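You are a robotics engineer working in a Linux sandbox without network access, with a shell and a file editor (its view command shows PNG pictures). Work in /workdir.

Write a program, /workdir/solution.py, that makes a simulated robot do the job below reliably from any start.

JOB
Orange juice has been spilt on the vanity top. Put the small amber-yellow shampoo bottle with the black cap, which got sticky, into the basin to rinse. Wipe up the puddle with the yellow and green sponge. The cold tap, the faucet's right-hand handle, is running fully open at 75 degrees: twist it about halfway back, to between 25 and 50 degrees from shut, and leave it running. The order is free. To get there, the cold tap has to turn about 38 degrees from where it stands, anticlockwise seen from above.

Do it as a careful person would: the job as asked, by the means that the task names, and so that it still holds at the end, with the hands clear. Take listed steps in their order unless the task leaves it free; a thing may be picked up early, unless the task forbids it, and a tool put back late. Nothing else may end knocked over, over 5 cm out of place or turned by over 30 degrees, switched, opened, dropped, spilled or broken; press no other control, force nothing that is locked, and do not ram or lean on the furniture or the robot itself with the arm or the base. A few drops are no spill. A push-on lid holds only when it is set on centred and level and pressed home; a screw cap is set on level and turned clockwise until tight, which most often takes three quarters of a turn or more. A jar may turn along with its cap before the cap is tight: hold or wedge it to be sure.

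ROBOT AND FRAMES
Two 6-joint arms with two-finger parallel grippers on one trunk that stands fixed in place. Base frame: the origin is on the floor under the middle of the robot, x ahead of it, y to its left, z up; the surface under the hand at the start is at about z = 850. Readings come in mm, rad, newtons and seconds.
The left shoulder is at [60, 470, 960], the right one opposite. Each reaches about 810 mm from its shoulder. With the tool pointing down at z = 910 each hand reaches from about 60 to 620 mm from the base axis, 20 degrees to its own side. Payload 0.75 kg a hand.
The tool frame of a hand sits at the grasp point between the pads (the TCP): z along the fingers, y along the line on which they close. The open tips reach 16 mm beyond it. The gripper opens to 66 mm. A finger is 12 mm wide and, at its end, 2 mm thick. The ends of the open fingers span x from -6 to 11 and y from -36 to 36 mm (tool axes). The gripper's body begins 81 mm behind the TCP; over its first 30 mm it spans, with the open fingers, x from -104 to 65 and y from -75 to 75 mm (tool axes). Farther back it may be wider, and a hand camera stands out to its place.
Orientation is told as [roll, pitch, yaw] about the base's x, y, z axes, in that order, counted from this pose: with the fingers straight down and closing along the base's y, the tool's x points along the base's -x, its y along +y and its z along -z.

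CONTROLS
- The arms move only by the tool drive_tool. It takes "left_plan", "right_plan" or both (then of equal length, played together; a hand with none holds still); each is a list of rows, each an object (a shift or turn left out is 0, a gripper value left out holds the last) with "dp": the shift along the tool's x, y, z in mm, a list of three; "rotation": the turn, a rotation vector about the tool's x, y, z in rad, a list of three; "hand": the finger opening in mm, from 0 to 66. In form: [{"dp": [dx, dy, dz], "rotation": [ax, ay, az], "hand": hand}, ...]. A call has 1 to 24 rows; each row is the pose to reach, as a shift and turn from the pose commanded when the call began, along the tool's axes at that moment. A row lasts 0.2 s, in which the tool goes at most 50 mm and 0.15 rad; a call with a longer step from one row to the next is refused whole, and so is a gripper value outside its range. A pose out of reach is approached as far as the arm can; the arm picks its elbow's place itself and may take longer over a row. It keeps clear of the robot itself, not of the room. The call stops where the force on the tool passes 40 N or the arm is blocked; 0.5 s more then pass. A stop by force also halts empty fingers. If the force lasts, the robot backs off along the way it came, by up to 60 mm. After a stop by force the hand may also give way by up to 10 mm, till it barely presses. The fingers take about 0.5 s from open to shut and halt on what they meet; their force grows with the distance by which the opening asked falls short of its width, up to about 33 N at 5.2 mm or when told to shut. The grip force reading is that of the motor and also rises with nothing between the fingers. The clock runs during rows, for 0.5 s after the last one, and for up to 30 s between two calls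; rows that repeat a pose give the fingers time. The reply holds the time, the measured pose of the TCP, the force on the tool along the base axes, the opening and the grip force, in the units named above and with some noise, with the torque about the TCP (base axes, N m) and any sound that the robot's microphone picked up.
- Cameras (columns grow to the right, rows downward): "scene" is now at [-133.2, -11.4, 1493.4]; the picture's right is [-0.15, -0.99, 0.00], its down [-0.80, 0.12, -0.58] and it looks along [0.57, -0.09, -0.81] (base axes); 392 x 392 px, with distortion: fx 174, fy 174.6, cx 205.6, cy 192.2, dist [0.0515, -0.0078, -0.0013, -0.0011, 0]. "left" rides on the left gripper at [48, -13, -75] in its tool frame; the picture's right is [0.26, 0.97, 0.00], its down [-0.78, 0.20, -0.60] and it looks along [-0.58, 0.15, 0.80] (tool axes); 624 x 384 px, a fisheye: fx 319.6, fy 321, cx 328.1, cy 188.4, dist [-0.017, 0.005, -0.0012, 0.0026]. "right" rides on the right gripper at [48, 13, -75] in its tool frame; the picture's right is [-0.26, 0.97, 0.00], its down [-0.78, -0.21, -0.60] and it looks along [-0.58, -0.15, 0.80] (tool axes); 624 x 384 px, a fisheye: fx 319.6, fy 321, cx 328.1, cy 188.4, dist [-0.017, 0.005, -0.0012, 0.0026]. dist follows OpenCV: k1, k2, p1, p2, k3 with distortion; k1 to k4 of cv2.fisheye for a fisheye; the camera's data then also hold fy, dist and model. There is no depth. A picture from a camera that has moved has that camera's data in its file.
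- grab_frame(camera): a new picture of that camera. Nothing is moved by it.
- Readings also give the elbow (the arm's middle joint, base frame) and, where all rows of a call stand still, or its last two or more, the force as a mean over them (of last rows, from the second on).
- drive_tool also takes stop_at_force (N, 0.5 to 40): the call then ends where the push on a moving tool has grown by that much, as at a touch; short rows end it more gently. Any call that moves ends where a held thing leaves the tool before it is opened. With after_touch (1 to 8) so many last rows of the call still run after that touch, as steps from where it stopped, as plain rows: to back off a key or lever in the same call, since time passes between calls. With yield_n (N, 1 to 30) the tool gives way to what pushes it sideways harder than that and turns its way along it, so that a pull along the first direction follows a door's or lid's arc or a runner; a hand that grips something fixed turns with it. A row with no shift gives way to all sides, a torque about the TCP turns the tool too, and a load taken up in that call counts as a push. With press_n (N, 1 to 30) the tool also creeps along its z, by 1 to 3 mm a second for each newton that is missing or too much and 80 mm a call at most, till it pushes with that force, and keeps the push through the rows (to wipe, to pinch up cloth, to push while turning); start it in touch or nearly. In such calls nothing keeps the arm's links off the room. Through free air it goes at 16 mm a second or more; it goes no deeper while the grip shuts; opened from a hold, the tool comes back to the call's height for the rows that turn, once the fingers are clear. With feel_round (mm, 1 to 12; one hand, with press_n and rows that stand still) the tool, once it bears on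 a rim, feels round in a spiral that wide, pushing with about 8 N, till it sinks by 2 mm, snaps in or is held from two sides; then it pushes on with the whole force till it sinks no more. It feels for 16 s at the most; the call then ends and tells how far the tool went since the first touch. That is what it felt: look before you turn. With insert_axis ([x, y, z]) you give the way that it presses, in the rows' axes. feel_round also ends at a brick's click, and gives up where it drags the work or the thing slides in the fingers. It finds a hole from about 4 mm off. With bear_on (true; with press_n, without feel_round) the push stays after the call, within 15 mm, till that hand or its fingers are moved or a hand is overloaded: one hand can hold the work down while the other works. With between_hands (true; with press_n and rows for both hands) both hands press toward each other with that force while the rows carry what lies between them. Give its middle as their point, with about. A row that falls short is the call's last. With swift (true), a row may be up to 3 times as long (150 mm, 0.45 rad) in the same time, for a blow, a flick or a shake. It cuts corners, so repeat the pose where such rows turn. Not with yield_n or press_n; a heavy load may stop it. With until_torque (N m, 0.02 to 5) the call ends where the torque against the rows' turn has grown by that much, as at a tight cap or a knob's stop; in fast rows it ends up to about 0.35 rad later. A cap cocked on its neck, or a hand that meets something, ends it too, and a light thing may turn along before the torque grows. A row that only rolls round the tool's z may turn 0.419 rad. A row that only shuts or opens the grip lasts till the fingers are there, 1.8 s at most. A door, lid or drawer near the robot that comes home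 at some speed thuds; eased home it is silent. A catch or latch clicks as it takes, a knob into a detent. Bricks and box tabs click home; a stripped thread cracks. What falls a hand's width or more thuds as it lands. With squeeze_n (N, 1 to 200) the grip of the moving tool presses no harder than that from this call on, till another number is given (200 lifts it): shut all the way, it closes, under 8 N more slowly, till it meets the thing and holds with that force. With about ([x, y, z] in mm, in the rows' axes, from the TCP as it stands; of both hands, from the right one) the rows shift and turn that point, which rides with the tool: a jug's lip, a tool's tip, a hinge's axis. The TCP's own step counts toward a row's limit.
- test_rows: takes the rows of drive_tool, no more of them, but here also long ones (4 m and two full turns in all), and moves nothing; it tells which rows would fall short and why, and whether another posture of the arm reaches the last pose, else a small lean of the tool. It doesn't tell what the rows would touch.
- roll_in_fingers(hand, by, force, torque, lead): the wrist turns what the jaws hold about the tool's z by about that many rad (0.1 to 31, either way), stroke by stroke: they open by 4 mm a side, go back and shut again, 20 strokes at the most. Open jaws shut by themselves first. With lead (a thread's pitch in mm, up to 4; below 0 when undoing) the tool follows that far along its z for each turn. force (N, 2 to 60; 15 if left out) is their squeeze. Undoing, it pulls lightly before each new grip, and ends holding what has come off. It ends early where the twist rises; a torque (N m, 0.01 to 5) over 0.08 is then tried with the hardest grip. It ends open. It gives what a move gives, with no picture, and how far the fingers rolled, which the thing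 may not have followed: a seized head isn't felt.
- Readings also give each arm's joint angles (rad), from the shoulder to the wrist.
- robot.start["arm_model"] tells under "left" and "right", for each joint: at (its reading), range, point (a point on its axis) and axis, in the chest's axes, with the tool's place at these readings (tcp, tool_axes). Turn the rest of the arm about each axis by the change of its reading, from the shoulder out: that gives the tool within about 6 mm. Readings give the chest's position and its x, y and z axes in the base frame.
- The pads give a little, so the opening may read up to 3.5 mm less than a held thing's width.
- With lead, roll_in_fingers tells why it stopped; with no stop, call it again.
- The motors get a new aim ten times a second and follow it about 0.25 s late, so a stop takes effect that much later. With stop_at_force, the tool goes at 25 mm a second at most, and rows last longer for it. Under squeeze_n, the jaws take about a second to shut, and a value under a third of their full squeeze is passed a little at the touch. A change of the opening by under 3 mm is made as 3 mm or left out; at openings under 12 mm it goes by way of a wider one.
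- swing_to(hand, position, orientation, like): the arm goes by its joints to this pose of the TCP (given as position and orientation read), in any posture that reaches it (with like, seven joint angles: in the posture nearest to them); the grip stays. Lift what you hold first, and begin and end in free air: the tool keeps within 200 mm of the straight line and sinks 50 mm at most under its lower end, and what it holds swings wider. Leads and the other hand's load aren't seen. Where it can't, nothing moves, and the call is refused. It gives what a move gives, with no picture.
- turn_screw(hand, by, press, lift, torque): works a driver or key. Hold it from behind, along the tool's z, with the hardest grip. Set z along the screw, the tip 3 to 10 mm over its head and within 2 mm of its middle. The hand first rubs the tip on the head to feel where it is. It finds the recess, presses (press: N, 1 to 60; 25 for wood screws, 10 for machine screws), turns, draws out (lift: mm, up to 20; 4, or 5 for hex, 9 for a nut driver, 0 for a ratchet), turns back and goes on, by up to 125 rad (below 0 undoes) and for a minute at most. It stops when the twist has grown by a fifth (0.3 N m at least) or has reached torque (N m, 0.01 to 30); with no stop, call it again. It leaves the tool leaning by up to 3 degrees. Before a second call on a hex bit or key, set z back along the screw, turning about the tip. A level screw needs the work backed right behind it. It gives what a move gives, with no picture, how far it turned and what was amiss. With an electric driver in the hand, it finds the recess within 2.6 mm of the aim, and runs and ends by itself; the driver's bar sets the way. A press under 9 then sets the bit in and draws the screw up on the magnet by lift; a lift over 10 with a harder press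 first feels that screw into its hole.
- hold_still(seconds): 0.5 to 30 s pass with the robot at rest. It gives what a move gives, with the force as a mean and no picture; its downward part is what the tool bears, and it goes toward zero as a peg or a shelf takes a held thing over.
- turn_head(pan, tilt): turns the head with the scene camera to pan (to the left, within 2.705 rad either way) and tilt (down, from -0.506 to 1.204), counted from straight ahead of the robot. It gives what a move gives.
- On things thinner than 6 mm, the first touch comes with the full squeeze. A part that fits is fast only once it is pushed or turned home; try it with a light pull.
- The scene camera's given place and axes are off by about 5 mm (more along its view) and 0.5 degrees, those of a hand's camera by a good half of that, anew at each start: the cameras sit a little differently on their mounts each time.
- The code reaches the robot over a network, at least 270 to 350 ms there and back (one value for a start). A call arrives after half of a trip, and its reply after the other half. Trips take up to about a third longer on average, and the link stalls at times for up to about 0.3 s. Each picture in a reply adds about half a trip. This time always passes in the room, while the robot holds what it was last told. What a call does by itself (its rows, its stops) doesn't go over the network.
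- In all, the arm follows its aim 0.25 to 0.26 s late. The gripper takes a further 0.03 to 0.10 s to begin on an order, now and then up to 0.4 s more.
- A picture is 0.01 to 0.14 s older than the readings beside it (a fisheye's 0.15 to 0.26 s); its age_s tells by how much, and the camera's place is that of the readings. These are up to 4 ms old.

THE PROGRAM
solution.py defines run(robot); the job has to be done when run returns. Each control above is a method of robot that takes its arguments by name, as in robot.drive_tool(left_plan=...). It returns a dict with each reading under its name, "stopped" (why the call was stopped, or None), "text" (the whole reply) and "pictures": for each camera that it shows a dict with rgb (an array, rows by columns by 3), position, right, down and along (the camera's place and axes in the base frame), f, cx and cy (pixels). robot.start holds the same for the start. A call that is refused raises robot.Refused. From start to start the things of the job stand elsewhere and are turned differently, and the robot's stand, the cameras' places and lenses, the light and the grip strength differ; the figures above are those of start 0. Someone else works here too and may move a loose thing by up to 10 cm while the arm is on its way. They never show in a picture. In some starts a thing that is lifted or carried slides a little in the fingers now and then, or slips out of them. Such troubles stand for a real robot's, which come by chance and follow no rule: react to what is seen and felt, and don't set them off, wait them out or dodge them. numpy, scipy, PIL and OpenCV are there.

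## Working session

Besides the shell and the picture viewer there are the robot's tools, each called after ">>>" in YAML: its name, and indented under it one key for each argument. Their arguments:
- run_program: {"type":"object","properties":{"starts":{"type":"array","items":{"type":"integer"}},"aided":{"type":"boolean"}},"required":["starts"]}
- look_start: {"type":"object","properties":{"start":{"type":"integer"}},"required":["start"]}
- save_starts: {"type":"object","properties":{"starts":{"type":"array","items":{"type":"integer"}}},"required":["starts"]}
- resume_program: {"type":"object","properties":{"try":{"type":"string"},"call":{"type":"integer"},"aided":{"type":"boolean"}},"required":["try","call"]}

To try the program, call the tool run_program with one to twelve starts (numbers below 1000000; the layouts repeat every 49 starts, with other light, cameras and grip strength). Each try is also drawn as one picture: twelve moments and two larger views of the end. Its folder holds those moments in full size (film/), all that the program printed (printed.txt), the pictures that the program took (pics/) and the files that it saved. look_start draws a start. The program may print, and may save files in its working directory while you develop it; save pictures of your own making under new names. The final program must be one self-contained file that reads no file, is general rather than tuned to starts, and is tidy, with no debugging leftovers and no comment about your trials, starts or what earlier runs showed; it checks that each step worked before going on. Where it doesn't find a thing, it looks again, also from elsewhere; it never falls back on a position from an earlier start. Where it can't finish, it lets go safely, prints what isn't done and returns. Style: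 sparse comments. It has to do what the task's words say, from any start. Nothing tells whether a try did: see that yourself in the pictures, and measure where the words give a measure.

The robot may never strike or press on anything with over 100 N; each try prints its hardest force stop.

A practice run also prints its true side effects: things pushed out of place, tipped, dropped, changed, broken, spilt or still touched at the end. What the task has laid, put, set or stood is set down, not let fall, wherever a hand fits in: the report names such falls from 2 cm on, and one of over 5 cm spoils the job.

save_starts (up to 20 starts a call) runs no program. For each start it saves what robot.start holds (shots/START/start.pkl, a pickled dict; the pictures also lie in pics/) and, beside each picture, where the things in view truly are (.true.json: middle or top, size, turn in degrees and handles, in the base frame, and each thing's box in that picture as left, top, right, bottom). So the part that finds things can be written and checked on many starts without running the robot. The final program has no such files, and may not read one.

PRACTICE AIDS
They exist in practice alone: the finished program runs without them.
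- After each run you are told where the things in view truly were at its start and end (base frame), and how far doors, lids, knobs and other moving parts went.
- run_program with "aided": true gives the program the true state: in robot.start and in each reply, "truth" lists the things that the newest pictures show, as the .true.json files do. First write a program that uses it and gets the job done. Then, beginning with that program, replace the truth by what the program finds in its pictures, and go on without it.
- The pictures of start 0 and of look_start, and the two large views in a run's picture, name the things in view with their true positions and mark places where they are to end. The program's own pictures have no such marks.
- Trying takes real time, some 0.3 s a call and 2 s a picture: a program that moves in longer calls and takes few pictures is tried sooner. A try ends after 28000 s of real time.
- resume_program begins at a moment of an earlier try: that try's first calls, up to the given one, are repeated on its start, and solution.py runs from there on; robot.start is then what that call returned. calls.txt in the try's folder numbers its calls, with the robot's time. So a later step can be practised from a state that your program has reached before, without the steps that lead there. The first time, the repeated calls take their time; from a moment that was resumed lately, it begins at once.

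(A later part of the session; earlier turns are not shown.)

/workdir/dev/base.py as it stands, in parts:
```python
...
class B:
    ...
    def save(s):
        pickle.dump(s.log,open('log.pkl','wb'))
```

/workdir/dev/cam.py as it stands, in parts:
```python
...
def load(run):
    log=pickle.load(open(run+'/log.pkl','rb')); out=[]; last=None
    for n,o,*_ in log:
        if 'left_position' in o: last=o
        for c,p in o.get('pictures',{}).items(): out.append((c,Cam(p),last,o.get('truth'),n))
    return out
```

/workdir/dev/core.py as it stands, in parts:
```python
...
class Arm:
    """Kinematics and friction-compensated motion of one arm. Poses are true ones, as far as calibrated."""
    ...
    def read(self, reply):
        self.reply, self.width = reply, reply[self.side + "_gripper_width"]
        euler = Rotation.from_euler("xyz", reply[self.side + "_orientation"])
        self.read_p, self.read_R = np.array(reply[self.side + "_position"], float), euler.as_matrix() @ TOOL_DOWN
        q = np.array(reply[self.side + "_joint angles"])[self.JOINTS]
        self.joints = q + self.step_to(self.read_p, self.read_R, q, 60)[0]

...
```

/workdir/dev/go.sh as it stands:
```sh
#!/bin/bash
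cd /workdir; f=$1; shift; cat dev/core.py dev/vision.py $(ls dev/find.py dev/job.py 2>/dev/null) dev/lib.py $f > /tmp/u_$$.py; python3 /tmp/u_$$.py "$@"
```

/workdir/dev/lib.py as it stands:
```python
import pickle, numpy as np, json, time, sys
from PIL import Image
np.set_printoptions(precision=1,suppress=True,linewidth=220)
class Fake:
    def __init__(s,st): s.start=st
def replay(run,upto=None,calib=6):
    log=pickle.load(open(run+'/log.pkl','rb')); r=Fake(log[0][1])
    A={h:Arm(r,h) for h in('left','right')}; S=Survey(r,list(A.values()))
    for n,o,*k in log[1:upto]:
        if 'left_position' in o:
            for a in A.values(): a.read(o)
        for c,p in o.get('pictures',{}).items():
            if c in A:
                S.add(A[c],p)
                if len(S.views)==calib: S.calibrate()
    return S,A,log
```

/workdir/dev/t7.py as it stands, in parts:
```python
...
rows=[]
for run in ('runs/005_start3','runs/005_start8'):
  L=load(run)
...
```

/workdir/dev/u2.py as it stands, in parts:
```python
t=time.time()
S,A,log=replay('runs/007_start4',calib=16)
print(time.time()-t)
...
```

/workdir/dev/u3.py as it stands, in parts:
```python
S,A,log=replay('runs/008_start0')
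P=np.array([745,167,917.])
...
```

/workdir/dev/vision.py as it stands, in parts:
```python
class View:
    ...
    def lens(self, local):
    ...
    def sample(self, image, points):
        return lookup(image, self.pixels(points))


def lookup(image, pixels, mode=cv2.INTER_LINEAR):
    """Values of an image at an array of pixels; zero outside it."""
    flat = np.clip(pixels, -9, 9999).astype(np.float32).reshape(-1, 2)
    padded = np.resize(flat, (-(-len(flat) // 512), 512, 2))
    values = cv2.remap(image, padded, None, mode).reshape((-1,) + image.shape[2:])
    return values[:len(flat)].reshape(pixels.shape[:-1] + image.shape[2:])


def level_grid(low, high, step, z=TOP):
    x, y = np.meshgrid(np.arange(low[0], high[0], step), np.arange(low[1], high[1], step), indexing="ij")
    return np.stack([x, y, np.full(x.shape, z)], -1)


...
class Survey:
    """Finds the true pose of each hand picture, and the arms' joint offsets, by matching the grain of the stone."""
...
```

View /tmp/m.png

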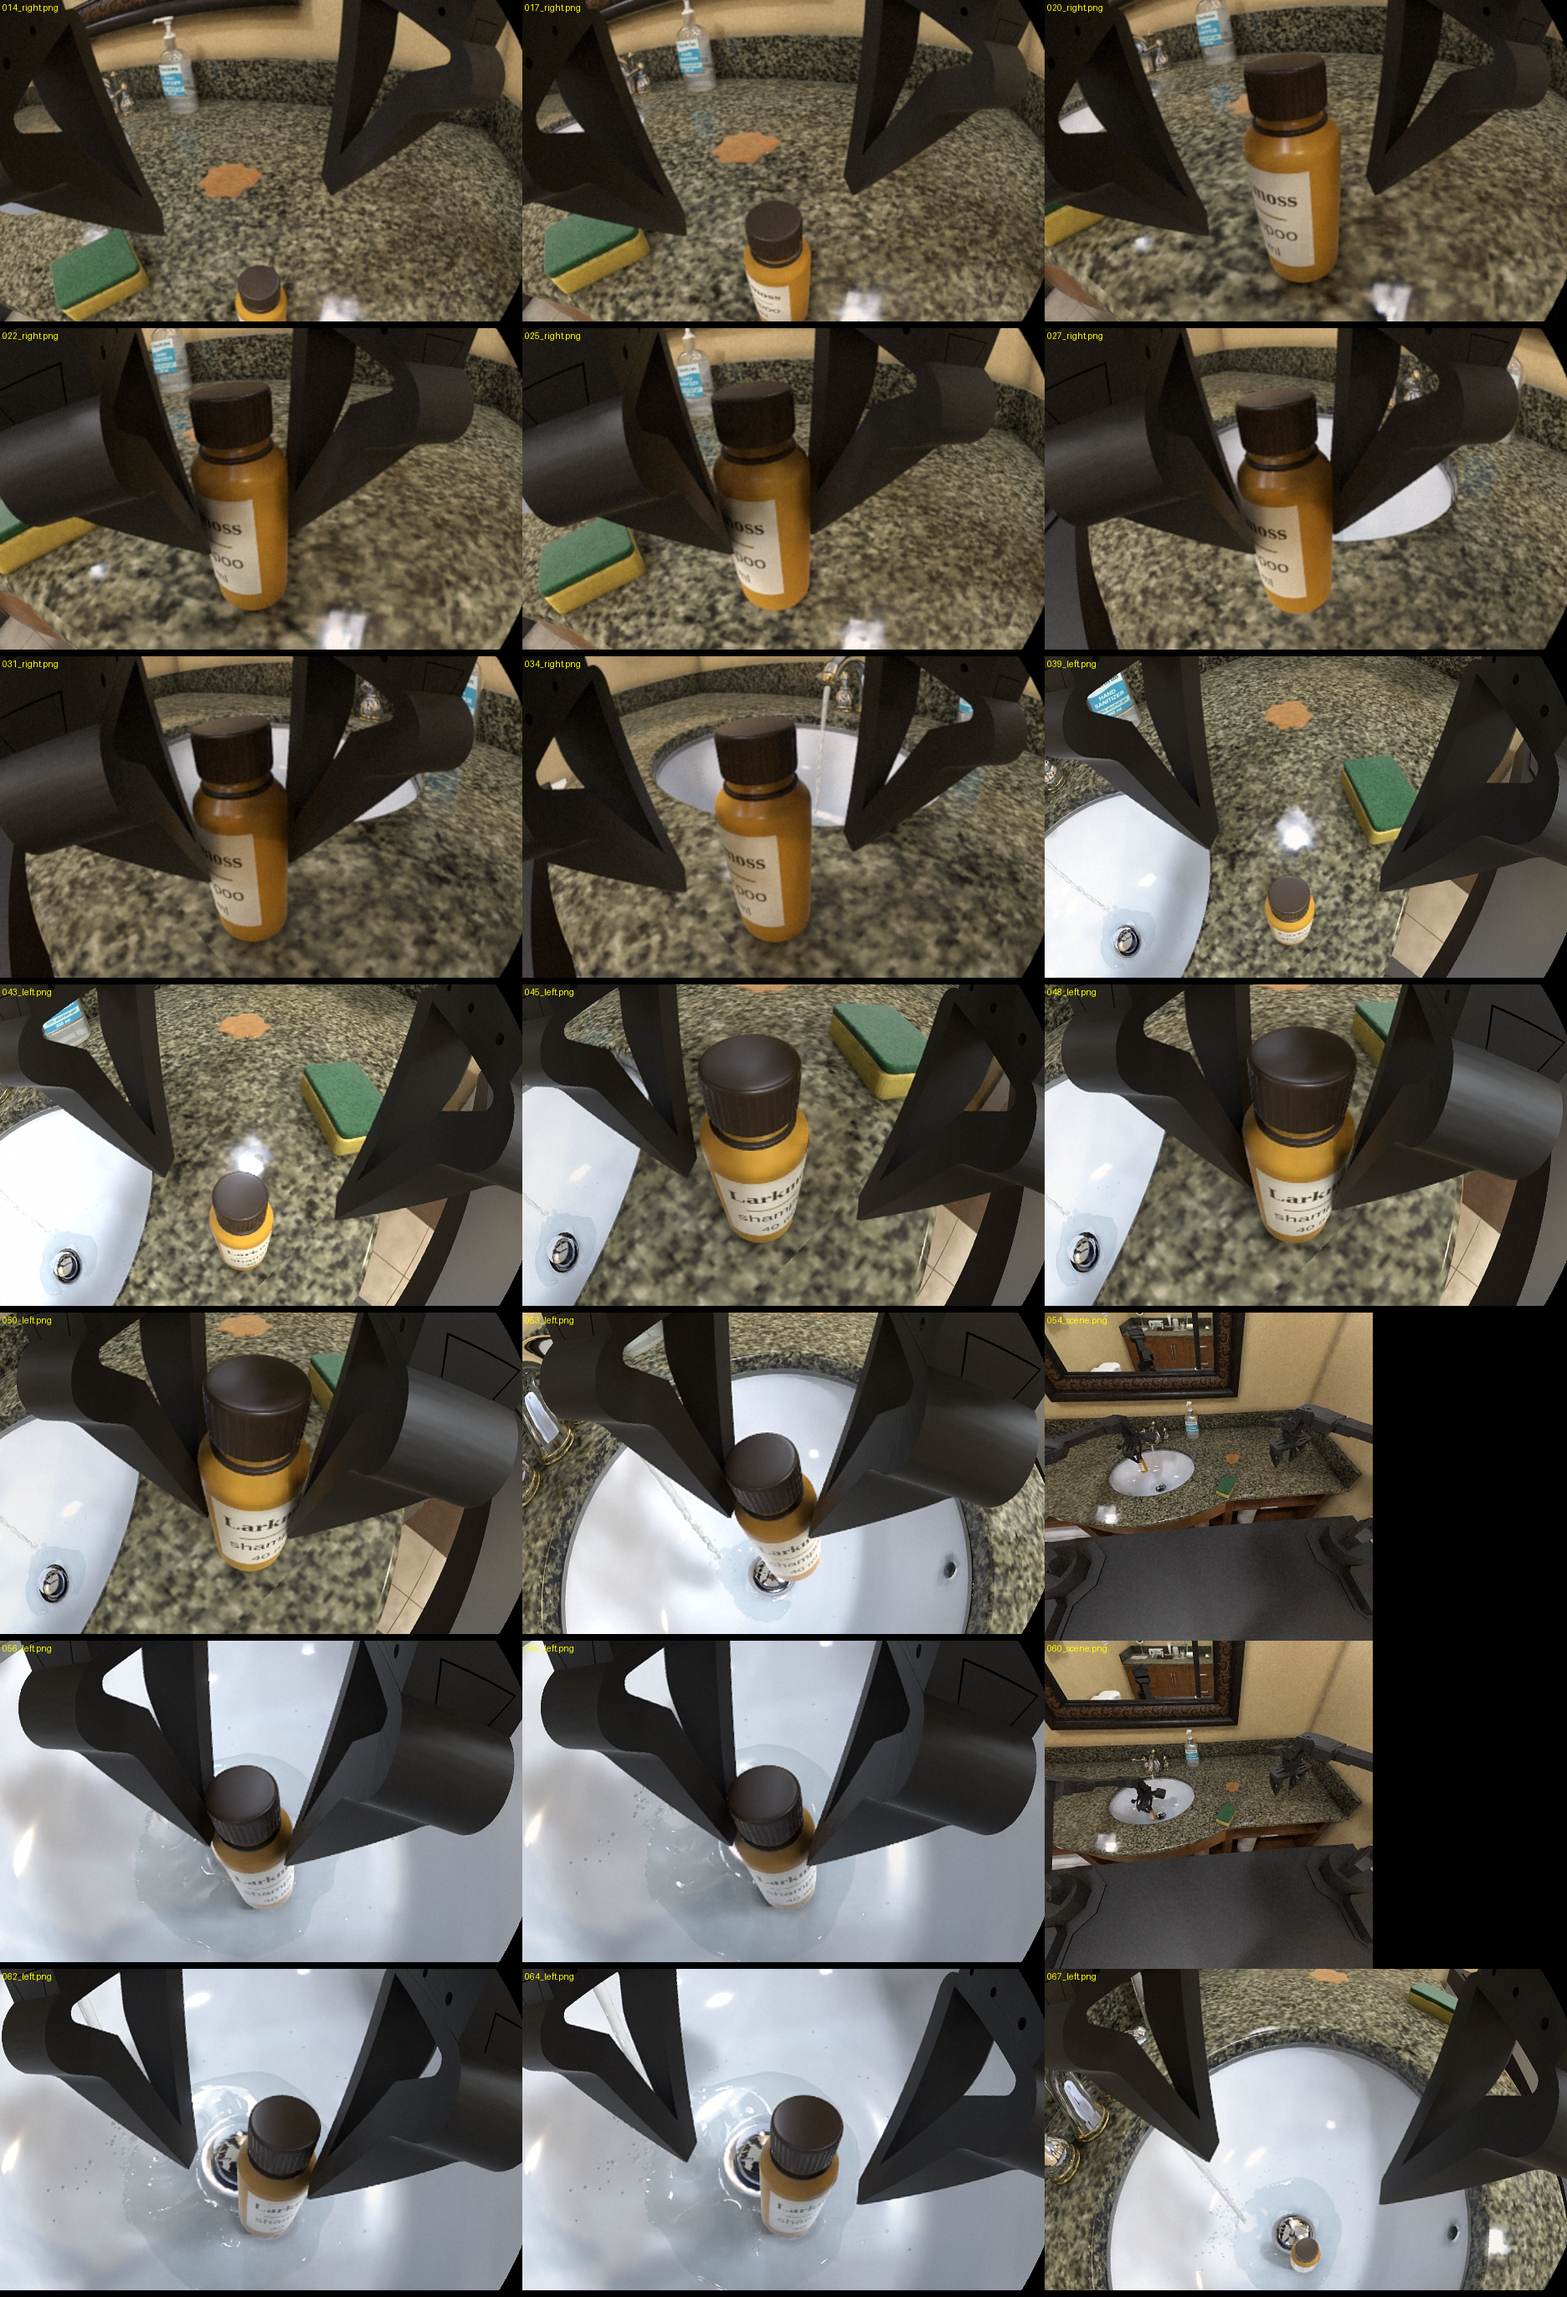

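View /tmp/m2.png

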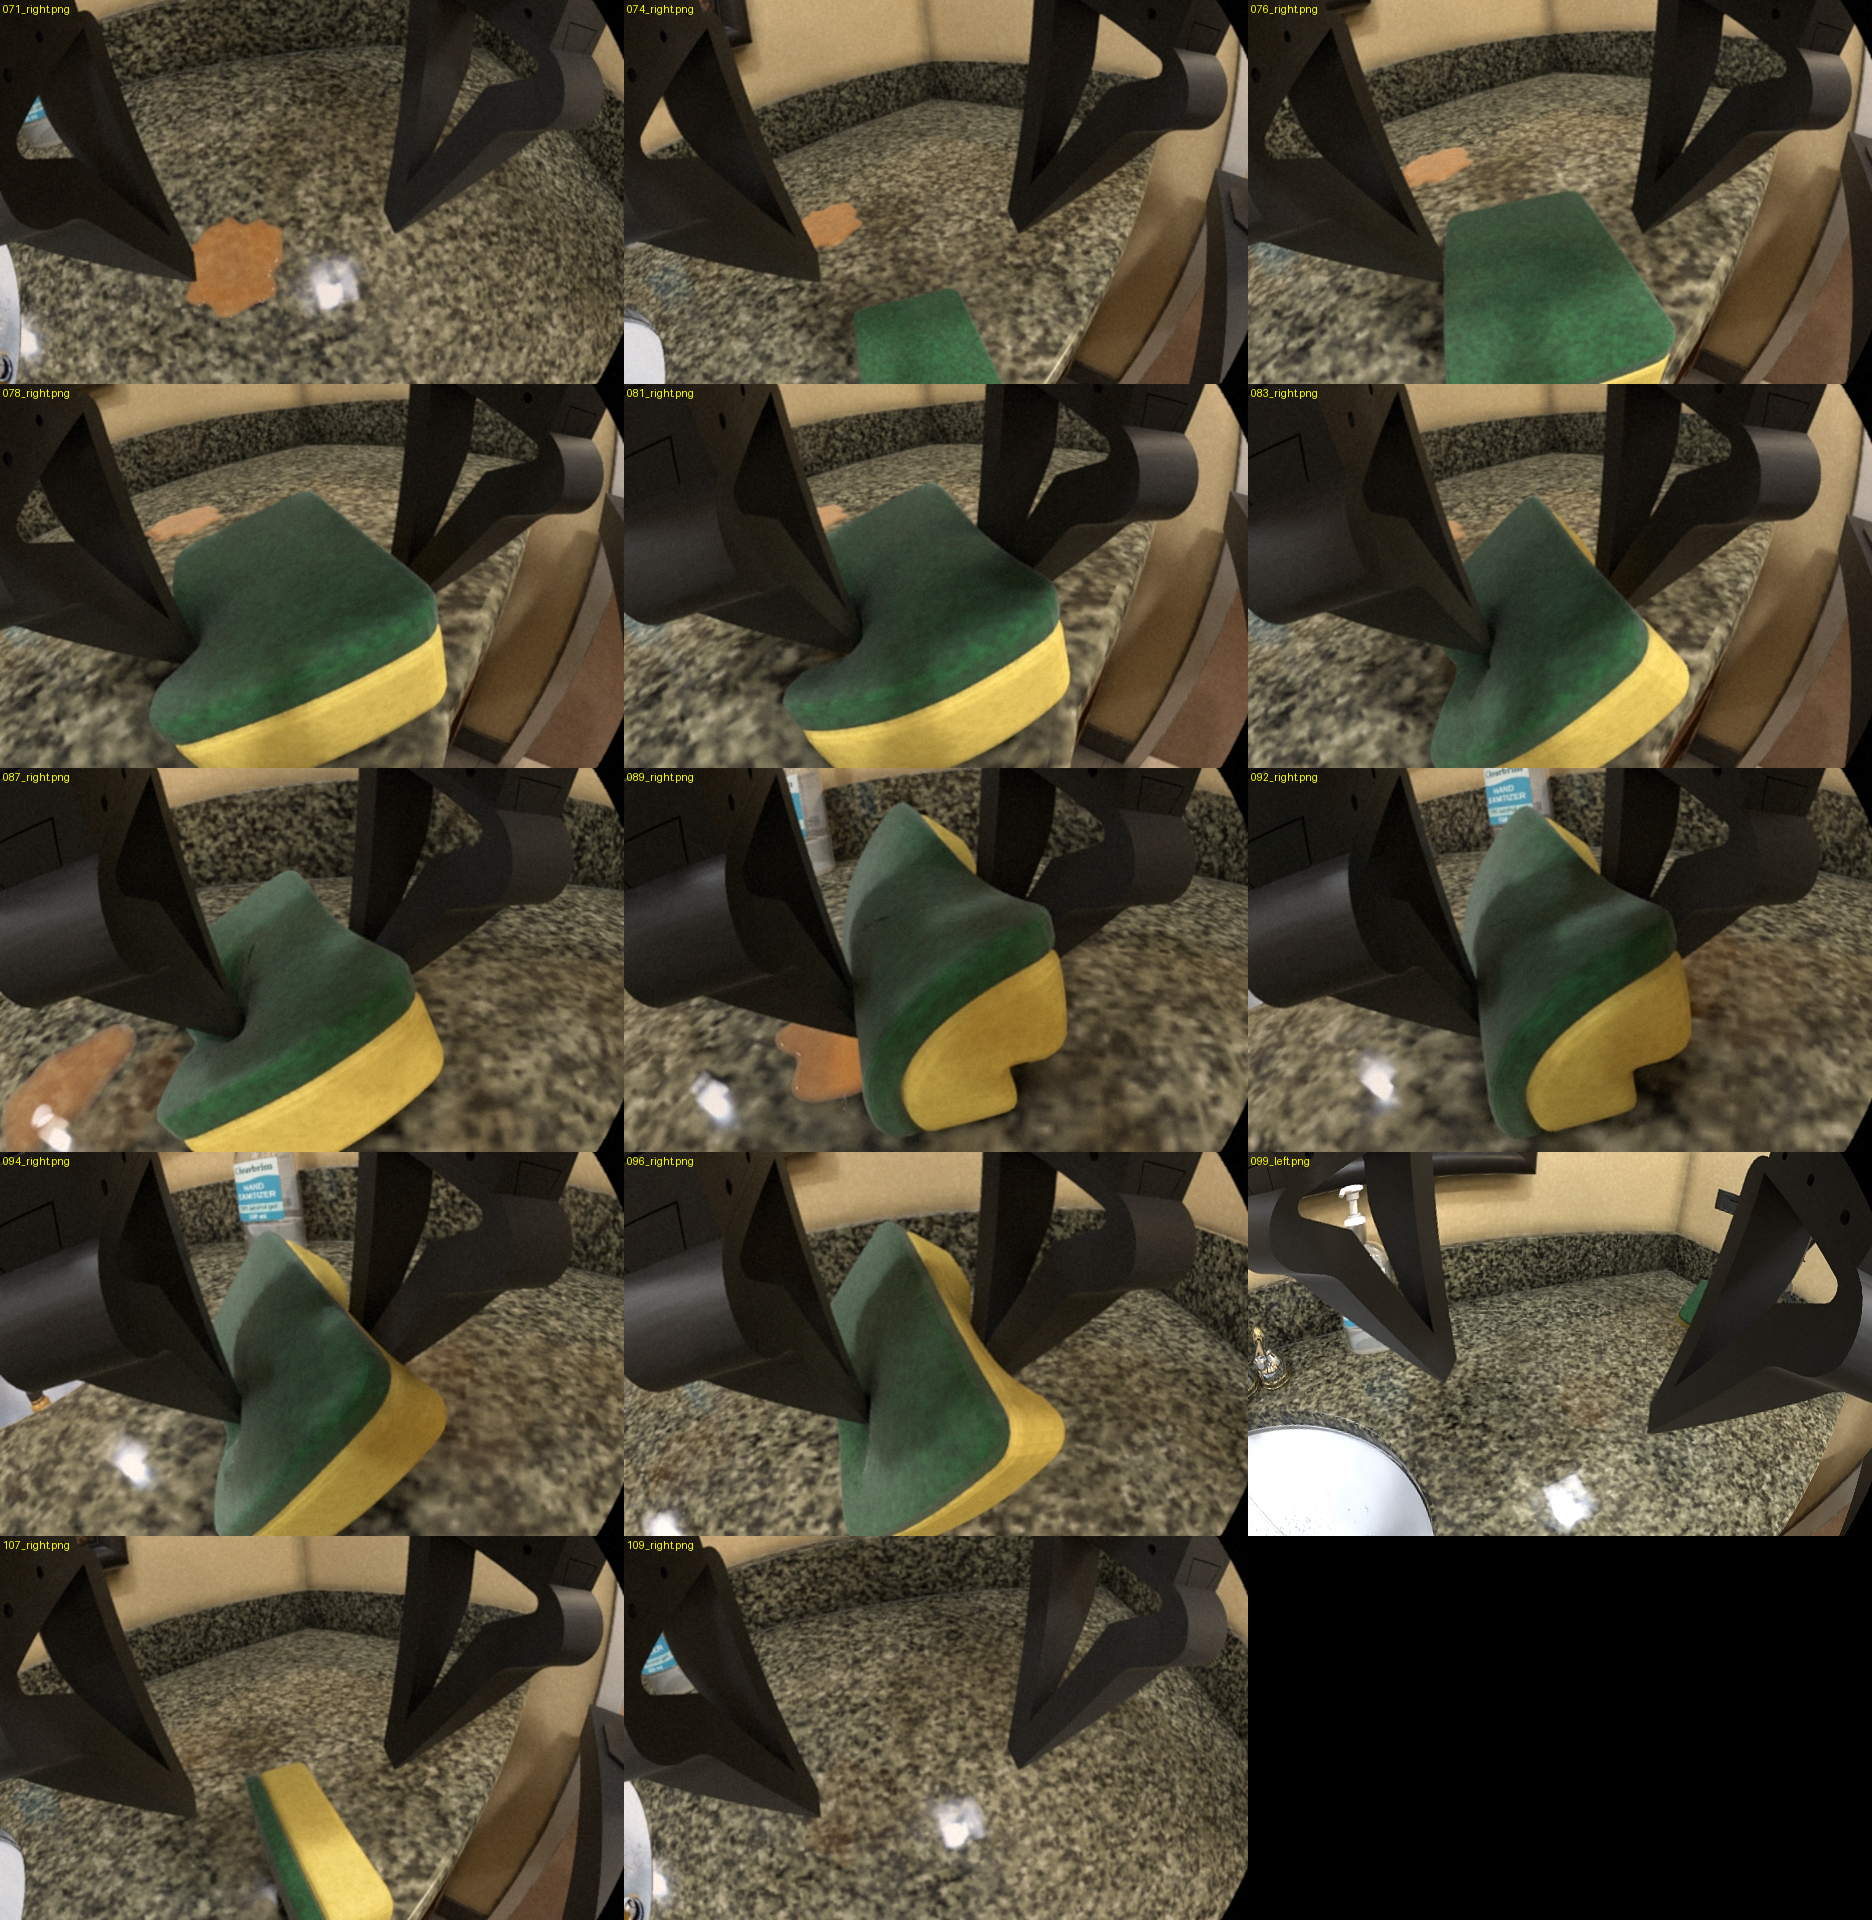

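```bash
cd /workdir && cat > dev/u7.py <<'E'
S,A,log=replay('runs/010_start3',upto=80)
ims=[]
for i,v in enumerate(S.views):
  for z in (879,882):
    g=level_grid((270,-170),(430,-10),0.5,z); c=v.sample(v.rgb,g).astype(float)+8
    m=((c[...,1]>1.2*c[...,0])&(c[...,1]>1.15*c[...,2])).astype(np.uint8)
    m=cv2.morphologyEx(m,cv2.MORPH_OPEN,np.ones((5,5)))
    if m.sum()>15000:
        cs=max(cv2.findContours(m,0,1)[0],key=len); r=cv2.minAreaRect(cs); print(i,v.arm.side,v.tool_p,z,np.array(r[0])[::-1]*.5+[270,-170],np.array(r[1])*.5,round(r[2],1),m.sum()/4)
        if z==882: ims.append(v.sample(v.rgb,g))
Image.fromarray(np.hstack(ims[:6])).save('/tmp/m.png')
E
dev/go.sh dev/u7.py
```

```text
0 left [ 329.4  138.5 1033.1] 879 [353.5 -90.4] [66.  97.2] 32.6 5623.25
0 left [ 329.4  138.5 1033.1] 882 [352.6 -87.6] [65.2 95.7] 32.3 5474.75
1 right [ 280.1  -71.  1070.3] 879 [354.4 -90. ] [64.6 94.8] 32.2 5946.0
1 right [ 280.1  -71.  1070.3] 882 [353.  -89.7] [63.8 93.6] 32.3 5815.25
2 right [ 333.4 -327.9 1054.6] 879 [348.4 -86.9] [66.2 82.1] 32.6 4059.0
2 right [ 333.4 -327.9 1054.6] 882 [347.5 -89.8] [65.4 80.7] 32.4 3955.75
3 left [ 325.5  218.6 1062.2] 879 [352.6 -91.4] [69.8 97.9] 32.8 6007.75
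3 left [ 325.5  218.6 1062.2] 882 [351.7 -87.7] [68.7 96.9] 32.7 5866.0
6 right [ 364.7 -262.  1014.8] 879 [353.1 -89.3] [68.1 95. ] 32.2 6157.5
6 right [ 364.7 -262.  1014.8] 882 [352.3 -92.5] [67.1 93.2] 32.4 5966.5
7 right [ 365.5 -261.8  963.9] 879 [352.2 -90.5] [68.1 93.9] 32.7 4608.5
7 right [ 365.5 -261.8  963.9] 882 [351.1 -95.1] [66.7 91.8] 33.0 4416.25
10 right [ 364.7 -263.6  953.4] 879 [352.5 -90.4] [70.  94.1] 32.0 5936.0
10 right [ 364.7 -263.6  953.4] 882 [351.1 -95.3] [68.4 91.8] 31.6 5661.25
14 left [ 328.6   72.3 1005.8] 879 [353.8 -90.5] [66.2 97. ] 32.6 5760.75
14 left [ 328.6   72.3 1005.8] 882 [352.8 -87.6] [65.1 95.7] 32.6 5590.25
15 left [328.8  70.4 966.3] 879 [353.8 -90.5] [67.  97.9] 32.3 5653.5
15 left [328.8  70.4 966.3] 882 [352.7 -86.8] [65.8 95.9] 32.3 5447.75
16 left [326.9  69.9 901.2] 879 [353.3 -89.4] [ 68.9 100.4] 33.2 5510.5
16 left [326.9  69.9 901.2] 882 [351.6 -83.3] [66.6 97.6] 33.4 5176.25
26 right [342.3 -90.3 974.6] 879 [364.6 -97.3] [65.1 70.5] 33.2 3861.5
27 right [344.6 -89.1 908.1] 879 [354.2 -90.8] [65.4 97.4] 32.7 5665.5
27 right [344.6 -89.1 908.1] 882 [351.7 -88.6] [62.9 93.5] 32.5 5230.25
28 right [346.3 -86.5 879.5] 879 [347.  -86.2] [73.4 84.3] 33.4 3793.5
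```

View /tmp/m.png

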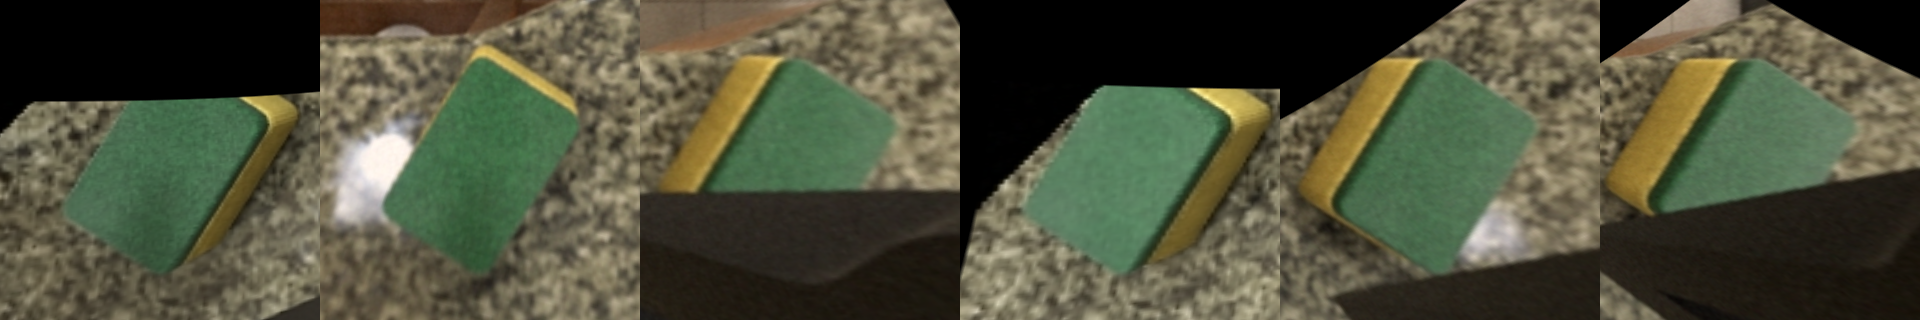

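```bash
cd /workdir && cat > dev/u8.py <<'E'
np.set_printoptions(precision=2)
def chroma(rgb):
    l=np.log(rgb.astype(np.float32)+6); return np.stack([l[...,0]-l[...,1],l[...,1]-l[...,2],l[...,1]],-1)
tiles=[]
for s in range(30):
    st=pickle.load(open(f'shots/{s}/start.pkl','rb')); r=Fake(st); A=[Arm(r,h) for h in('left','right')]; S=Survey(r,A)
    T={x['name']:x for x in json.load(open(f'shots/{s}/pics/000_scene.true.json'))['things']}
    for v in S.views:
        c=chroma(cv2.GaussianBlur(v.rgb,(0,0),1.0))
        g=level_grid((420,-450),(760,0),4); px=v.sample(cv2.blur(v.rgb,(5,5)),g).reshape(-1,3); px=px[px[:,1]>55]
        ref=np.median(chroma(px),0)
        out=f'{s} {v.arm.side[0]} {int(v.matched)} ref {ref}'
        u=c-ref
        for name,m in (('green',(u[...,0]<-0.25)&(u[...,1]>-0.15)),('orange',(u[...,0]>0.3)&(u[...,1]>0.35)),('yellow',(u[...,0]<0.3)&(u[...,0]>0)&(u[...,1]>0.45))):
            m=cv2.morphologyEx(m.astype(np.uint8),cv2.MORPH_OPEN,np.ones((5,5)))>0
            if m.sum()>100: out+=f' {name} {np.median(u[m],0)}'
        print(out)
        if v.arm.side=='right' and s%2==0:
            im=np.clip(np.stack([u[...,0]*160+100,u[...,1]*160+80,u[...,2]*60+100],-1),0,255).astype(np.uint8)
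            tiles.append(cv2.resize(np.hstack([v.rgb[::-1,::-1],im[::-1,::-1]]),None,fx=.5,fy=.5,interpolation=cv2.INTER_AREA))
Image.fromarray(np.vstack([np.hstack(tiles[i:i+3]) for i in range(0,15,3)])).save('/tmp/m.png')
E
dev/go.sh dev/u8.py
```

```text
0 l 1 ref [-0.02  0.13  4.52] green [-0.34  0.04  0.21] orange [ 0.5   0.49 -1.26]
0 r 1 ref [0.02 0.2  4.61] green [-0.37  0.02  0.1 ] yellow [0.27 0.75 0.1 ]
1 l 1 ref [-0.01  0.04  4.32] green [-0.44  0.26  0.44] yellow [0.08 0.59 0.77]
1 r 1 ref [0.03 0.22 4.75] green [-0.51  0.12  0.09] orange [ 0.49  0.51 -1.32] yellow [0.27 0.77 0.05]
2 l 1 ref [0.03 0.18 4.62] green [-0.45  0.11 -0.02] yellow [0.11 0.53 0.13]
2 r 1 ref [0.08 0.24 4.74] green [-0.47  0.13 -0.16] orange [ 0.51  0.53 -1.34] yellow [0.19 0.57 0.38]
3 l 1 ref [0.05 0.22 4.49] green [-0.45  0.1   0.25] yellow [ 0.11  0.54 -0.05]
3 r 1 ref [0.09 0.25 4.63] green [-0.53  0.15  0.11] orange [ 0.49  0.5  -1.27]
4 l 1 ref [0.02 0.19 4.47] green [-0.44  0.11  0.36] yellow [0.25 0.73 0.35]
4 r 1 ref [0.04 0.22 4.69] green [-0.53  0.13  0.17] yellow [0.22 0.61 0.47]
5 l 1 ref [0.05 0.18 4.47] green [-0.4   0.08  0.16] yellow [0.07 0.48 0.53]
5 r 1 ref [0.05 0.2  4.68] green [-0.53  0.14  0.06] orange [ 0.47  0.5  -1.25] yellow [0.23 0.73 0.3 ]
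6 l 1 ref [0.03 0.07 4.43] green [-0.36  0.18  0.5 ] yellow [0.08 0.58 0.8 ]
6 r 1 ref [0.01 0.2  4.77] green [-0.52  0.13  0.09]
7 l 1 ref [0.06 0.19 4.52] yellow [0.24 0.75 0.44]
7 r 1 ref [0.05 0.23 4.58] green [-0.46  0.07  0.05] orange [ 0.49  0.5  -1.25] yellow [0.23 0.7  0.36]
8 l 1 ref [0.01 0.19 4.34] green [-0.39  0.05  0.27] yellow [0.07 0.48 0.54]
8 r 1 ref [0.05 0.23 4.67] green [-0.53  0.13  0.1 ] yellow [0.25 0.69 0.2 ]
9 l 1 ref [0.01 0.14 4.45] green [-0.33  0.07  0.33]
9 r 1 ref [-0.01  0.19  4.71] green [-0.41  0.06  0.08] orange [ 0.47  0.47 -1.24] yellow [0.21 0.57 0.44]
10 l 1 ref [0.03 0.21 4.51] green [-0.45  0.08  0.14] yellow [0.25 0.7  0.22]
10 r 1 ref [0.05 0.24 4.68] green [-0.42  0.05  0.05] orange [ 0.5   0.53 -1.22] yellow [0.19 0.57 0.44]
11 l 1 ref [0.17 0.28 4.45] green [-0.44  0.12  0.26] yellow [0.07 0.5  0.44]
11 r 1 ref [0.01 0.22 4.61] green [-0.53  0.14  0.17] yellow [0.21 0.52 0.46]
12 l 1 ref [0.08 0.3  4.45] green [-0.48  0.05  0.19]
12 r 1 ref [0.05 0.23 4.53] green [-0.54  0.15  0.09] yellow [0.24 0.62 0.48]
13 l 1 ref [-0.01  0.05  4.5 ] green [-0.44  0.23  0.33] yellow [0.09 0.57 0.51]
13 r 1 ref [-0.02  0.18  4.65] green [-0.51  0.14  0.03] orange [ 0.46  0.47 -1.22] yellow [0.24 0.69 0.32]
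14 l 1 ref [0.03 0.06 4.45] green [-0.49  0.3   0.5 ] orange [ 0.41  0.47 -0.41] yellow [0.09 0.59 0.49]
14 r 1 ref [-0.02  0.21  4.7 ] green [-0.56  0.15  0.13] orange [ 0.48  0.52 -1.27]
15 l 1 ref [0.   0.17 4.55] green [-0.48  0.13  0.28]
15 r 1 ref [-0.02  0.17  4.74] green [-0.54  0.14  0.13] yellow [0.26 0.63 0.16]
16 l 1 ref [-0.01  0.    4.43] green [-0.45  0.27  0.35] yellow [0.09 0.58 0.53]
16 r 1 ref [0.01 0.17 4.53] green [-0.51  0.11  0.06] orange [ 0.47  0.48 -1.2 ] yellow [0.23 0.6  0.22]
17 l 1 ref [0.02 0.17 4.6 ] green [-0.38  0.05  0.16] yellow [ 0.12  0.54 -0.18]
17 r 1 ref [0.   0.14 4.5 ] green [-0.55  0.14  0.13] orange [ 0.48  0.47 -1.28] yellow [0.21 0.6  0.34]
18 l 1 ref [0.03 0.07 4.42] green [-0.3   0.12  0.3 ] yellow [0.27 0.88 0.12]
18 r 1 ref [0.06 0.23 4.58] green [-0.36  0.    0.09] orange [ 0.46  0.47 -1.12] yellow [0.23 0.62 0.29]
19 l 1 ref [0.   0.19 4.47] green [-0.42  0.11  0.14] yellow [0.08 0.49 0.55]
19 r 1 ref [0.01 0.23 4.66] green [-0.49  0.13 -0.1 ] orange [ 0.47  0.5  -1.2 ]
20 l 1 ref [-0.05  0.13  4.51] green [-0.41  0.08  0.26] yellow [0.12 0.56 0.  ]
20 r 1 ref [0.   0.19 4.62] green [-0.55  0.15  0.11] orange [ 0.47  0.48 -1.21]
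21 l 1 ref [-0.03  0.01  4.6 ] green [-0.38  0.2   0.26] yellow [0.06 0.53 0.64]
21 r 1 ref [-0.04  0.16  4.8 ] green [-0.47  0.08  0.11] yellow [0.21 0.59 0.39]
22 l 1 ref [0.05 0.17 4.51] yellow [0.25 0.79 0.32]
22 r 1 ref [0.05 0.24 4.56] green [-0.45  0.06  0.07] yellow [0.23 0.61 0.32]
23 l 1 ref [0.07 0.21 4.61] green [-0.51  0.17  0.29] yellow [0.23 0.68 0.31]
23 r 1 ref [0.06 0.24 4.61] green [-0.55  0.16  0.14] yellow [0.23 0.67 0.28]
24 l 1 ref [0.03 0.07 4.53] green [-0.47  0.23  0.41] yellow [0.23 0.72 0.53]
24 r 1 ref [-0.01  0.17  4.57] green [-0.55  0.15  0.16] yellow [0.22 0.64 0.37]
25 l 1 ref [0.   0.   4.61] green [-0.37 -0.04  0.81] yellow [0.16 0.62 0.6 ]
25 r 1 ref [-0.04  0.15  4.71] green [-0.5   0.12  0.01] orange [ 0.48  0.48 -1.38] yellow [0.22 0.63 0.42]
26 l 1 ref [0.02 0.18 4.61] green [-0.49  0.13  0.33] yellow [0.23 0.59 0.24]
26 r 1 ref [0.   0.19 4.64] green [-0.52  0.12  0.11] orange [ 0.49  0.5  -1.24] yellow [0.24 0.58 0.09]
27 l 1 ref [0.11 0.27 4.66] yellow [0.25 0.65 0.  ]
27 r 1 ref [0.   0.22 4.56] green [-0.51  0.12  0.11] yellow [0.07 0.46 0.63]
28 l 1 ref [0.02 0.18 4.57] green [-0.39  0.03  0.19] yellow [ 0.11  0.54 -0.18]
28 r 1 ref [0.05 0.2  4.88] green [-0.51  0.11  0.14] orange [ 0.48  0.5  -1.21] yellow [0.23 0.67 0.2 ]
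29 l 1 ref [0.03 0.06 4.49] green [-0.39  0.2   0.32] yellow [0.1  0.62 0.39]
29 r 1 ref [0.04 0.22 4.74] green [-0.52  0.13  0.12] orange [ 0.49  0.47 -1.27] yellow [0.22 0.6  0.47]
```

View /tmp/m.png

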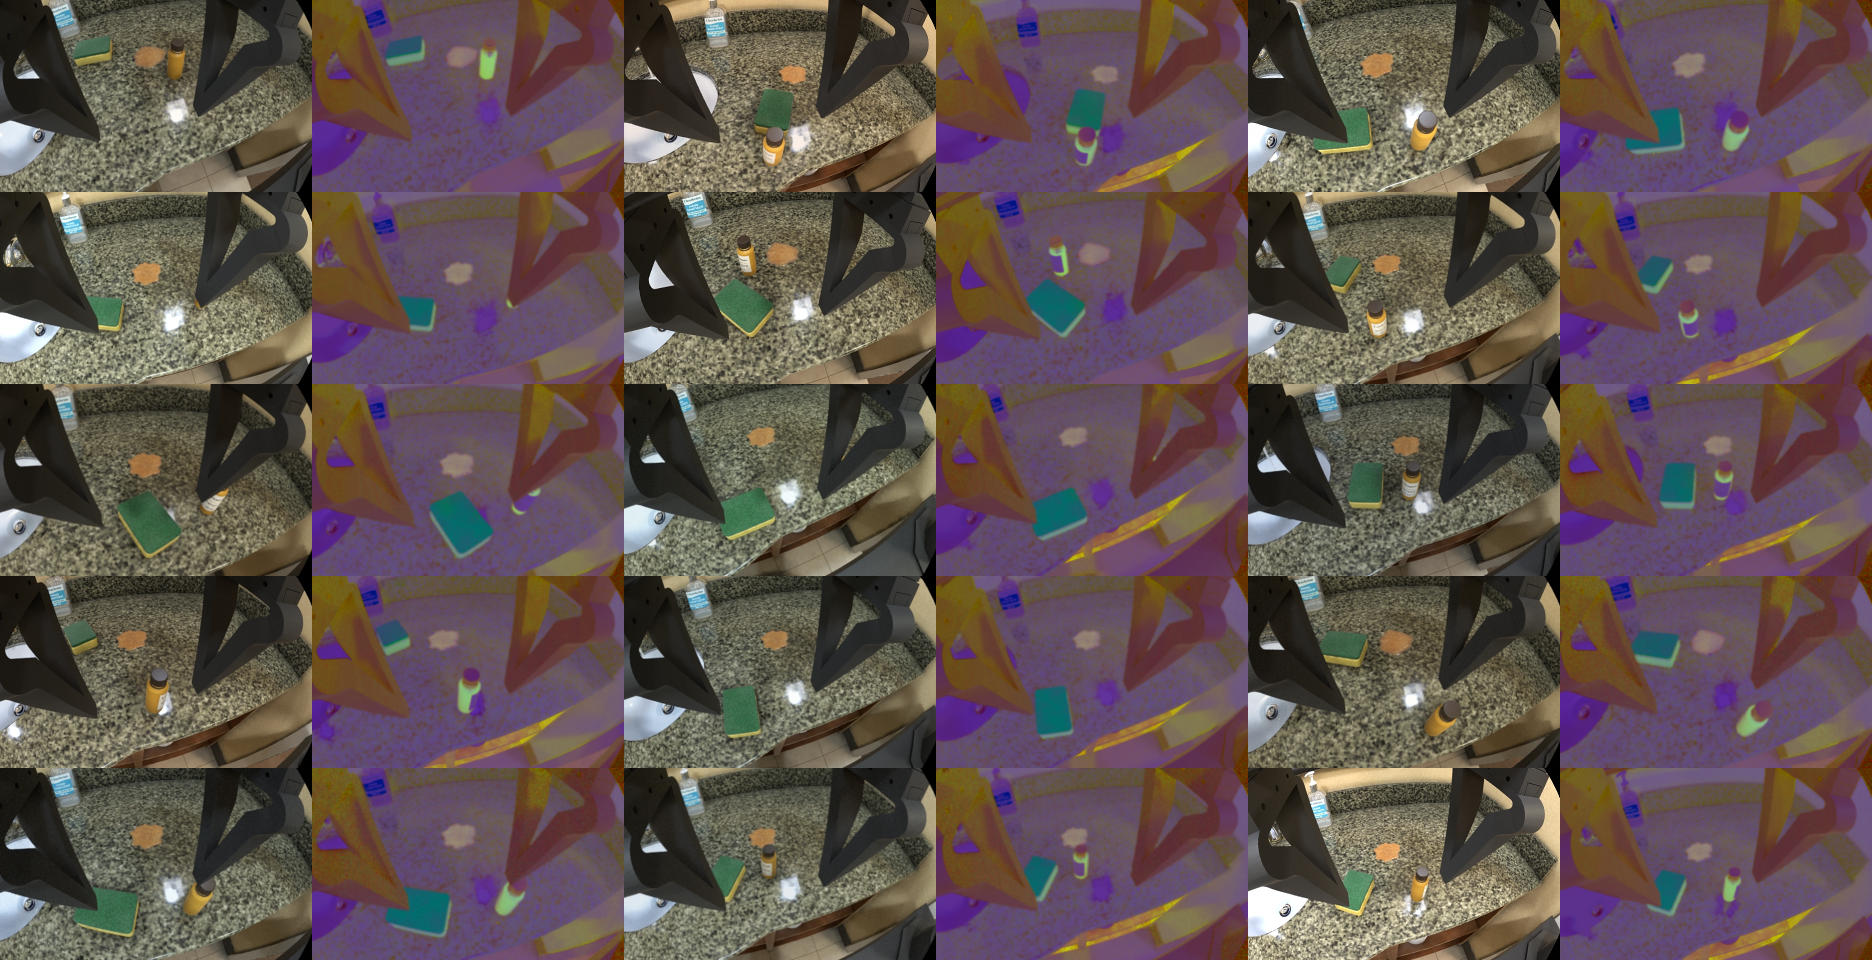

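```bash
cd /workdir && cat > dev/u9.py <<'E'
import matplotlib; matplotlib.use('Agg'); import matplotlib.pyplot as plt
def chroma(rgb):
    l=np.log(rgb.astype(np.float32)+6); return np.stack([l[...,0]-l[...,1],l[...,1]-l[...,2],l[...,1]],-1)
U=[]
for run in ('010_start3','008_start0','007_start4','005_start8'):
    S,A,log=replay('runs/'+run)
    for v in S.views:
        rays=[l[2] for l in S.links if l[0] is v]+[l[3] for l in S.links if l[1] is v]
        if not rays: continue
        ref=np.median(chroma(lookup(cv2.blur(v.rgb,(7,7)),v.lens(np.vstack(rays)))),0)
        U.append((chroma(cv2.GaussianBlur(v.rgb,(0,0),1.0))-ref).reshape(-1,3)[::3])
    print(run,ref)
U=np.vstack(U)
f,ax=plt.subplots(1,3,figsize=(18,6))
for a,(lo,hi) in zip(ax,((-3,-0.7),(-0.7,0),(0,3))):
    m=(U[:,2]>lo)&(U[:,2]<=hi); h=np.histogram2d(U[m,0],U[m,1],bins=150,range=((-.8,.8),(-.6,1.6)))[0]
    a.imshow(np.log(h.T+1),origin='lower',extent=(-.8,.8,-.6,1.6),aspect='auto'); a.set_title(f'{lo} {hi}'); a.grid(alpha=.3)
plt.tight_layout(); plt.savefig('/tmp/m.png',dpi=80)
E
python3 -c "import matplotlib" && dev/go.sh dev/u9.py
```

```text
Traceback (most recent call last):
  File "<string>", line 1, in <module>
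    import matplotlib
ModuleNotFoundError: No module named 'matplotlib'
```

```bash
cd /workdir && sed -i '1d' dev/u9.py && python3 - <<'E'
s=open('dev/u9.py').read()
s=s[:s.index('f,ax=')]+'''ims=[]
for lo,hi in ((-3,-0.7),(-0.7,0),(0,3)):
    m=(U[:,2]>lo)&(U[:,2]<=hi); h=np.histogram2d(U[m,0],U[m,1],bins=(160,220),range=((-.8,.8),(-.6,1.6)))[0]
    im=cv2.applyColorMap(np.clip(np.log(h.T+1)*30,0,255).astype(np.uint8)[::-1],cv2.COLORMAP_TURBO)[...,::-1]
    im=cv2.resize(im,(480,660),interpolation=0)
    for u in np.arange(-.8,.8,.2): x=int((u+.8)*300); im[:,x]=128; cv2.putText(im,'%.1f'%u,(x,650),0,.4,(255,255,255))
    for u in np.arange(-.4,1.6,.2): y=int((1.6-u)*300); im[y]=128; cv2.putText(im,'%.1f'%u,(0,y),0,.4,(255,255,255))
    ims.append(im)
Image.fromarray(np.hstack(ims)).save('/tmp/m.png')
'''
open('dev/u9.py','w').write(s)
E
dev/go.sh dev/u9.py
```

```text
010_start3 [0.1 0.2 4.6]
008_start0 [-0.   0.1  4.7]
007_start4 [0.  0.2 4.6]
005_start8 [0.  0.2 4.5]
```

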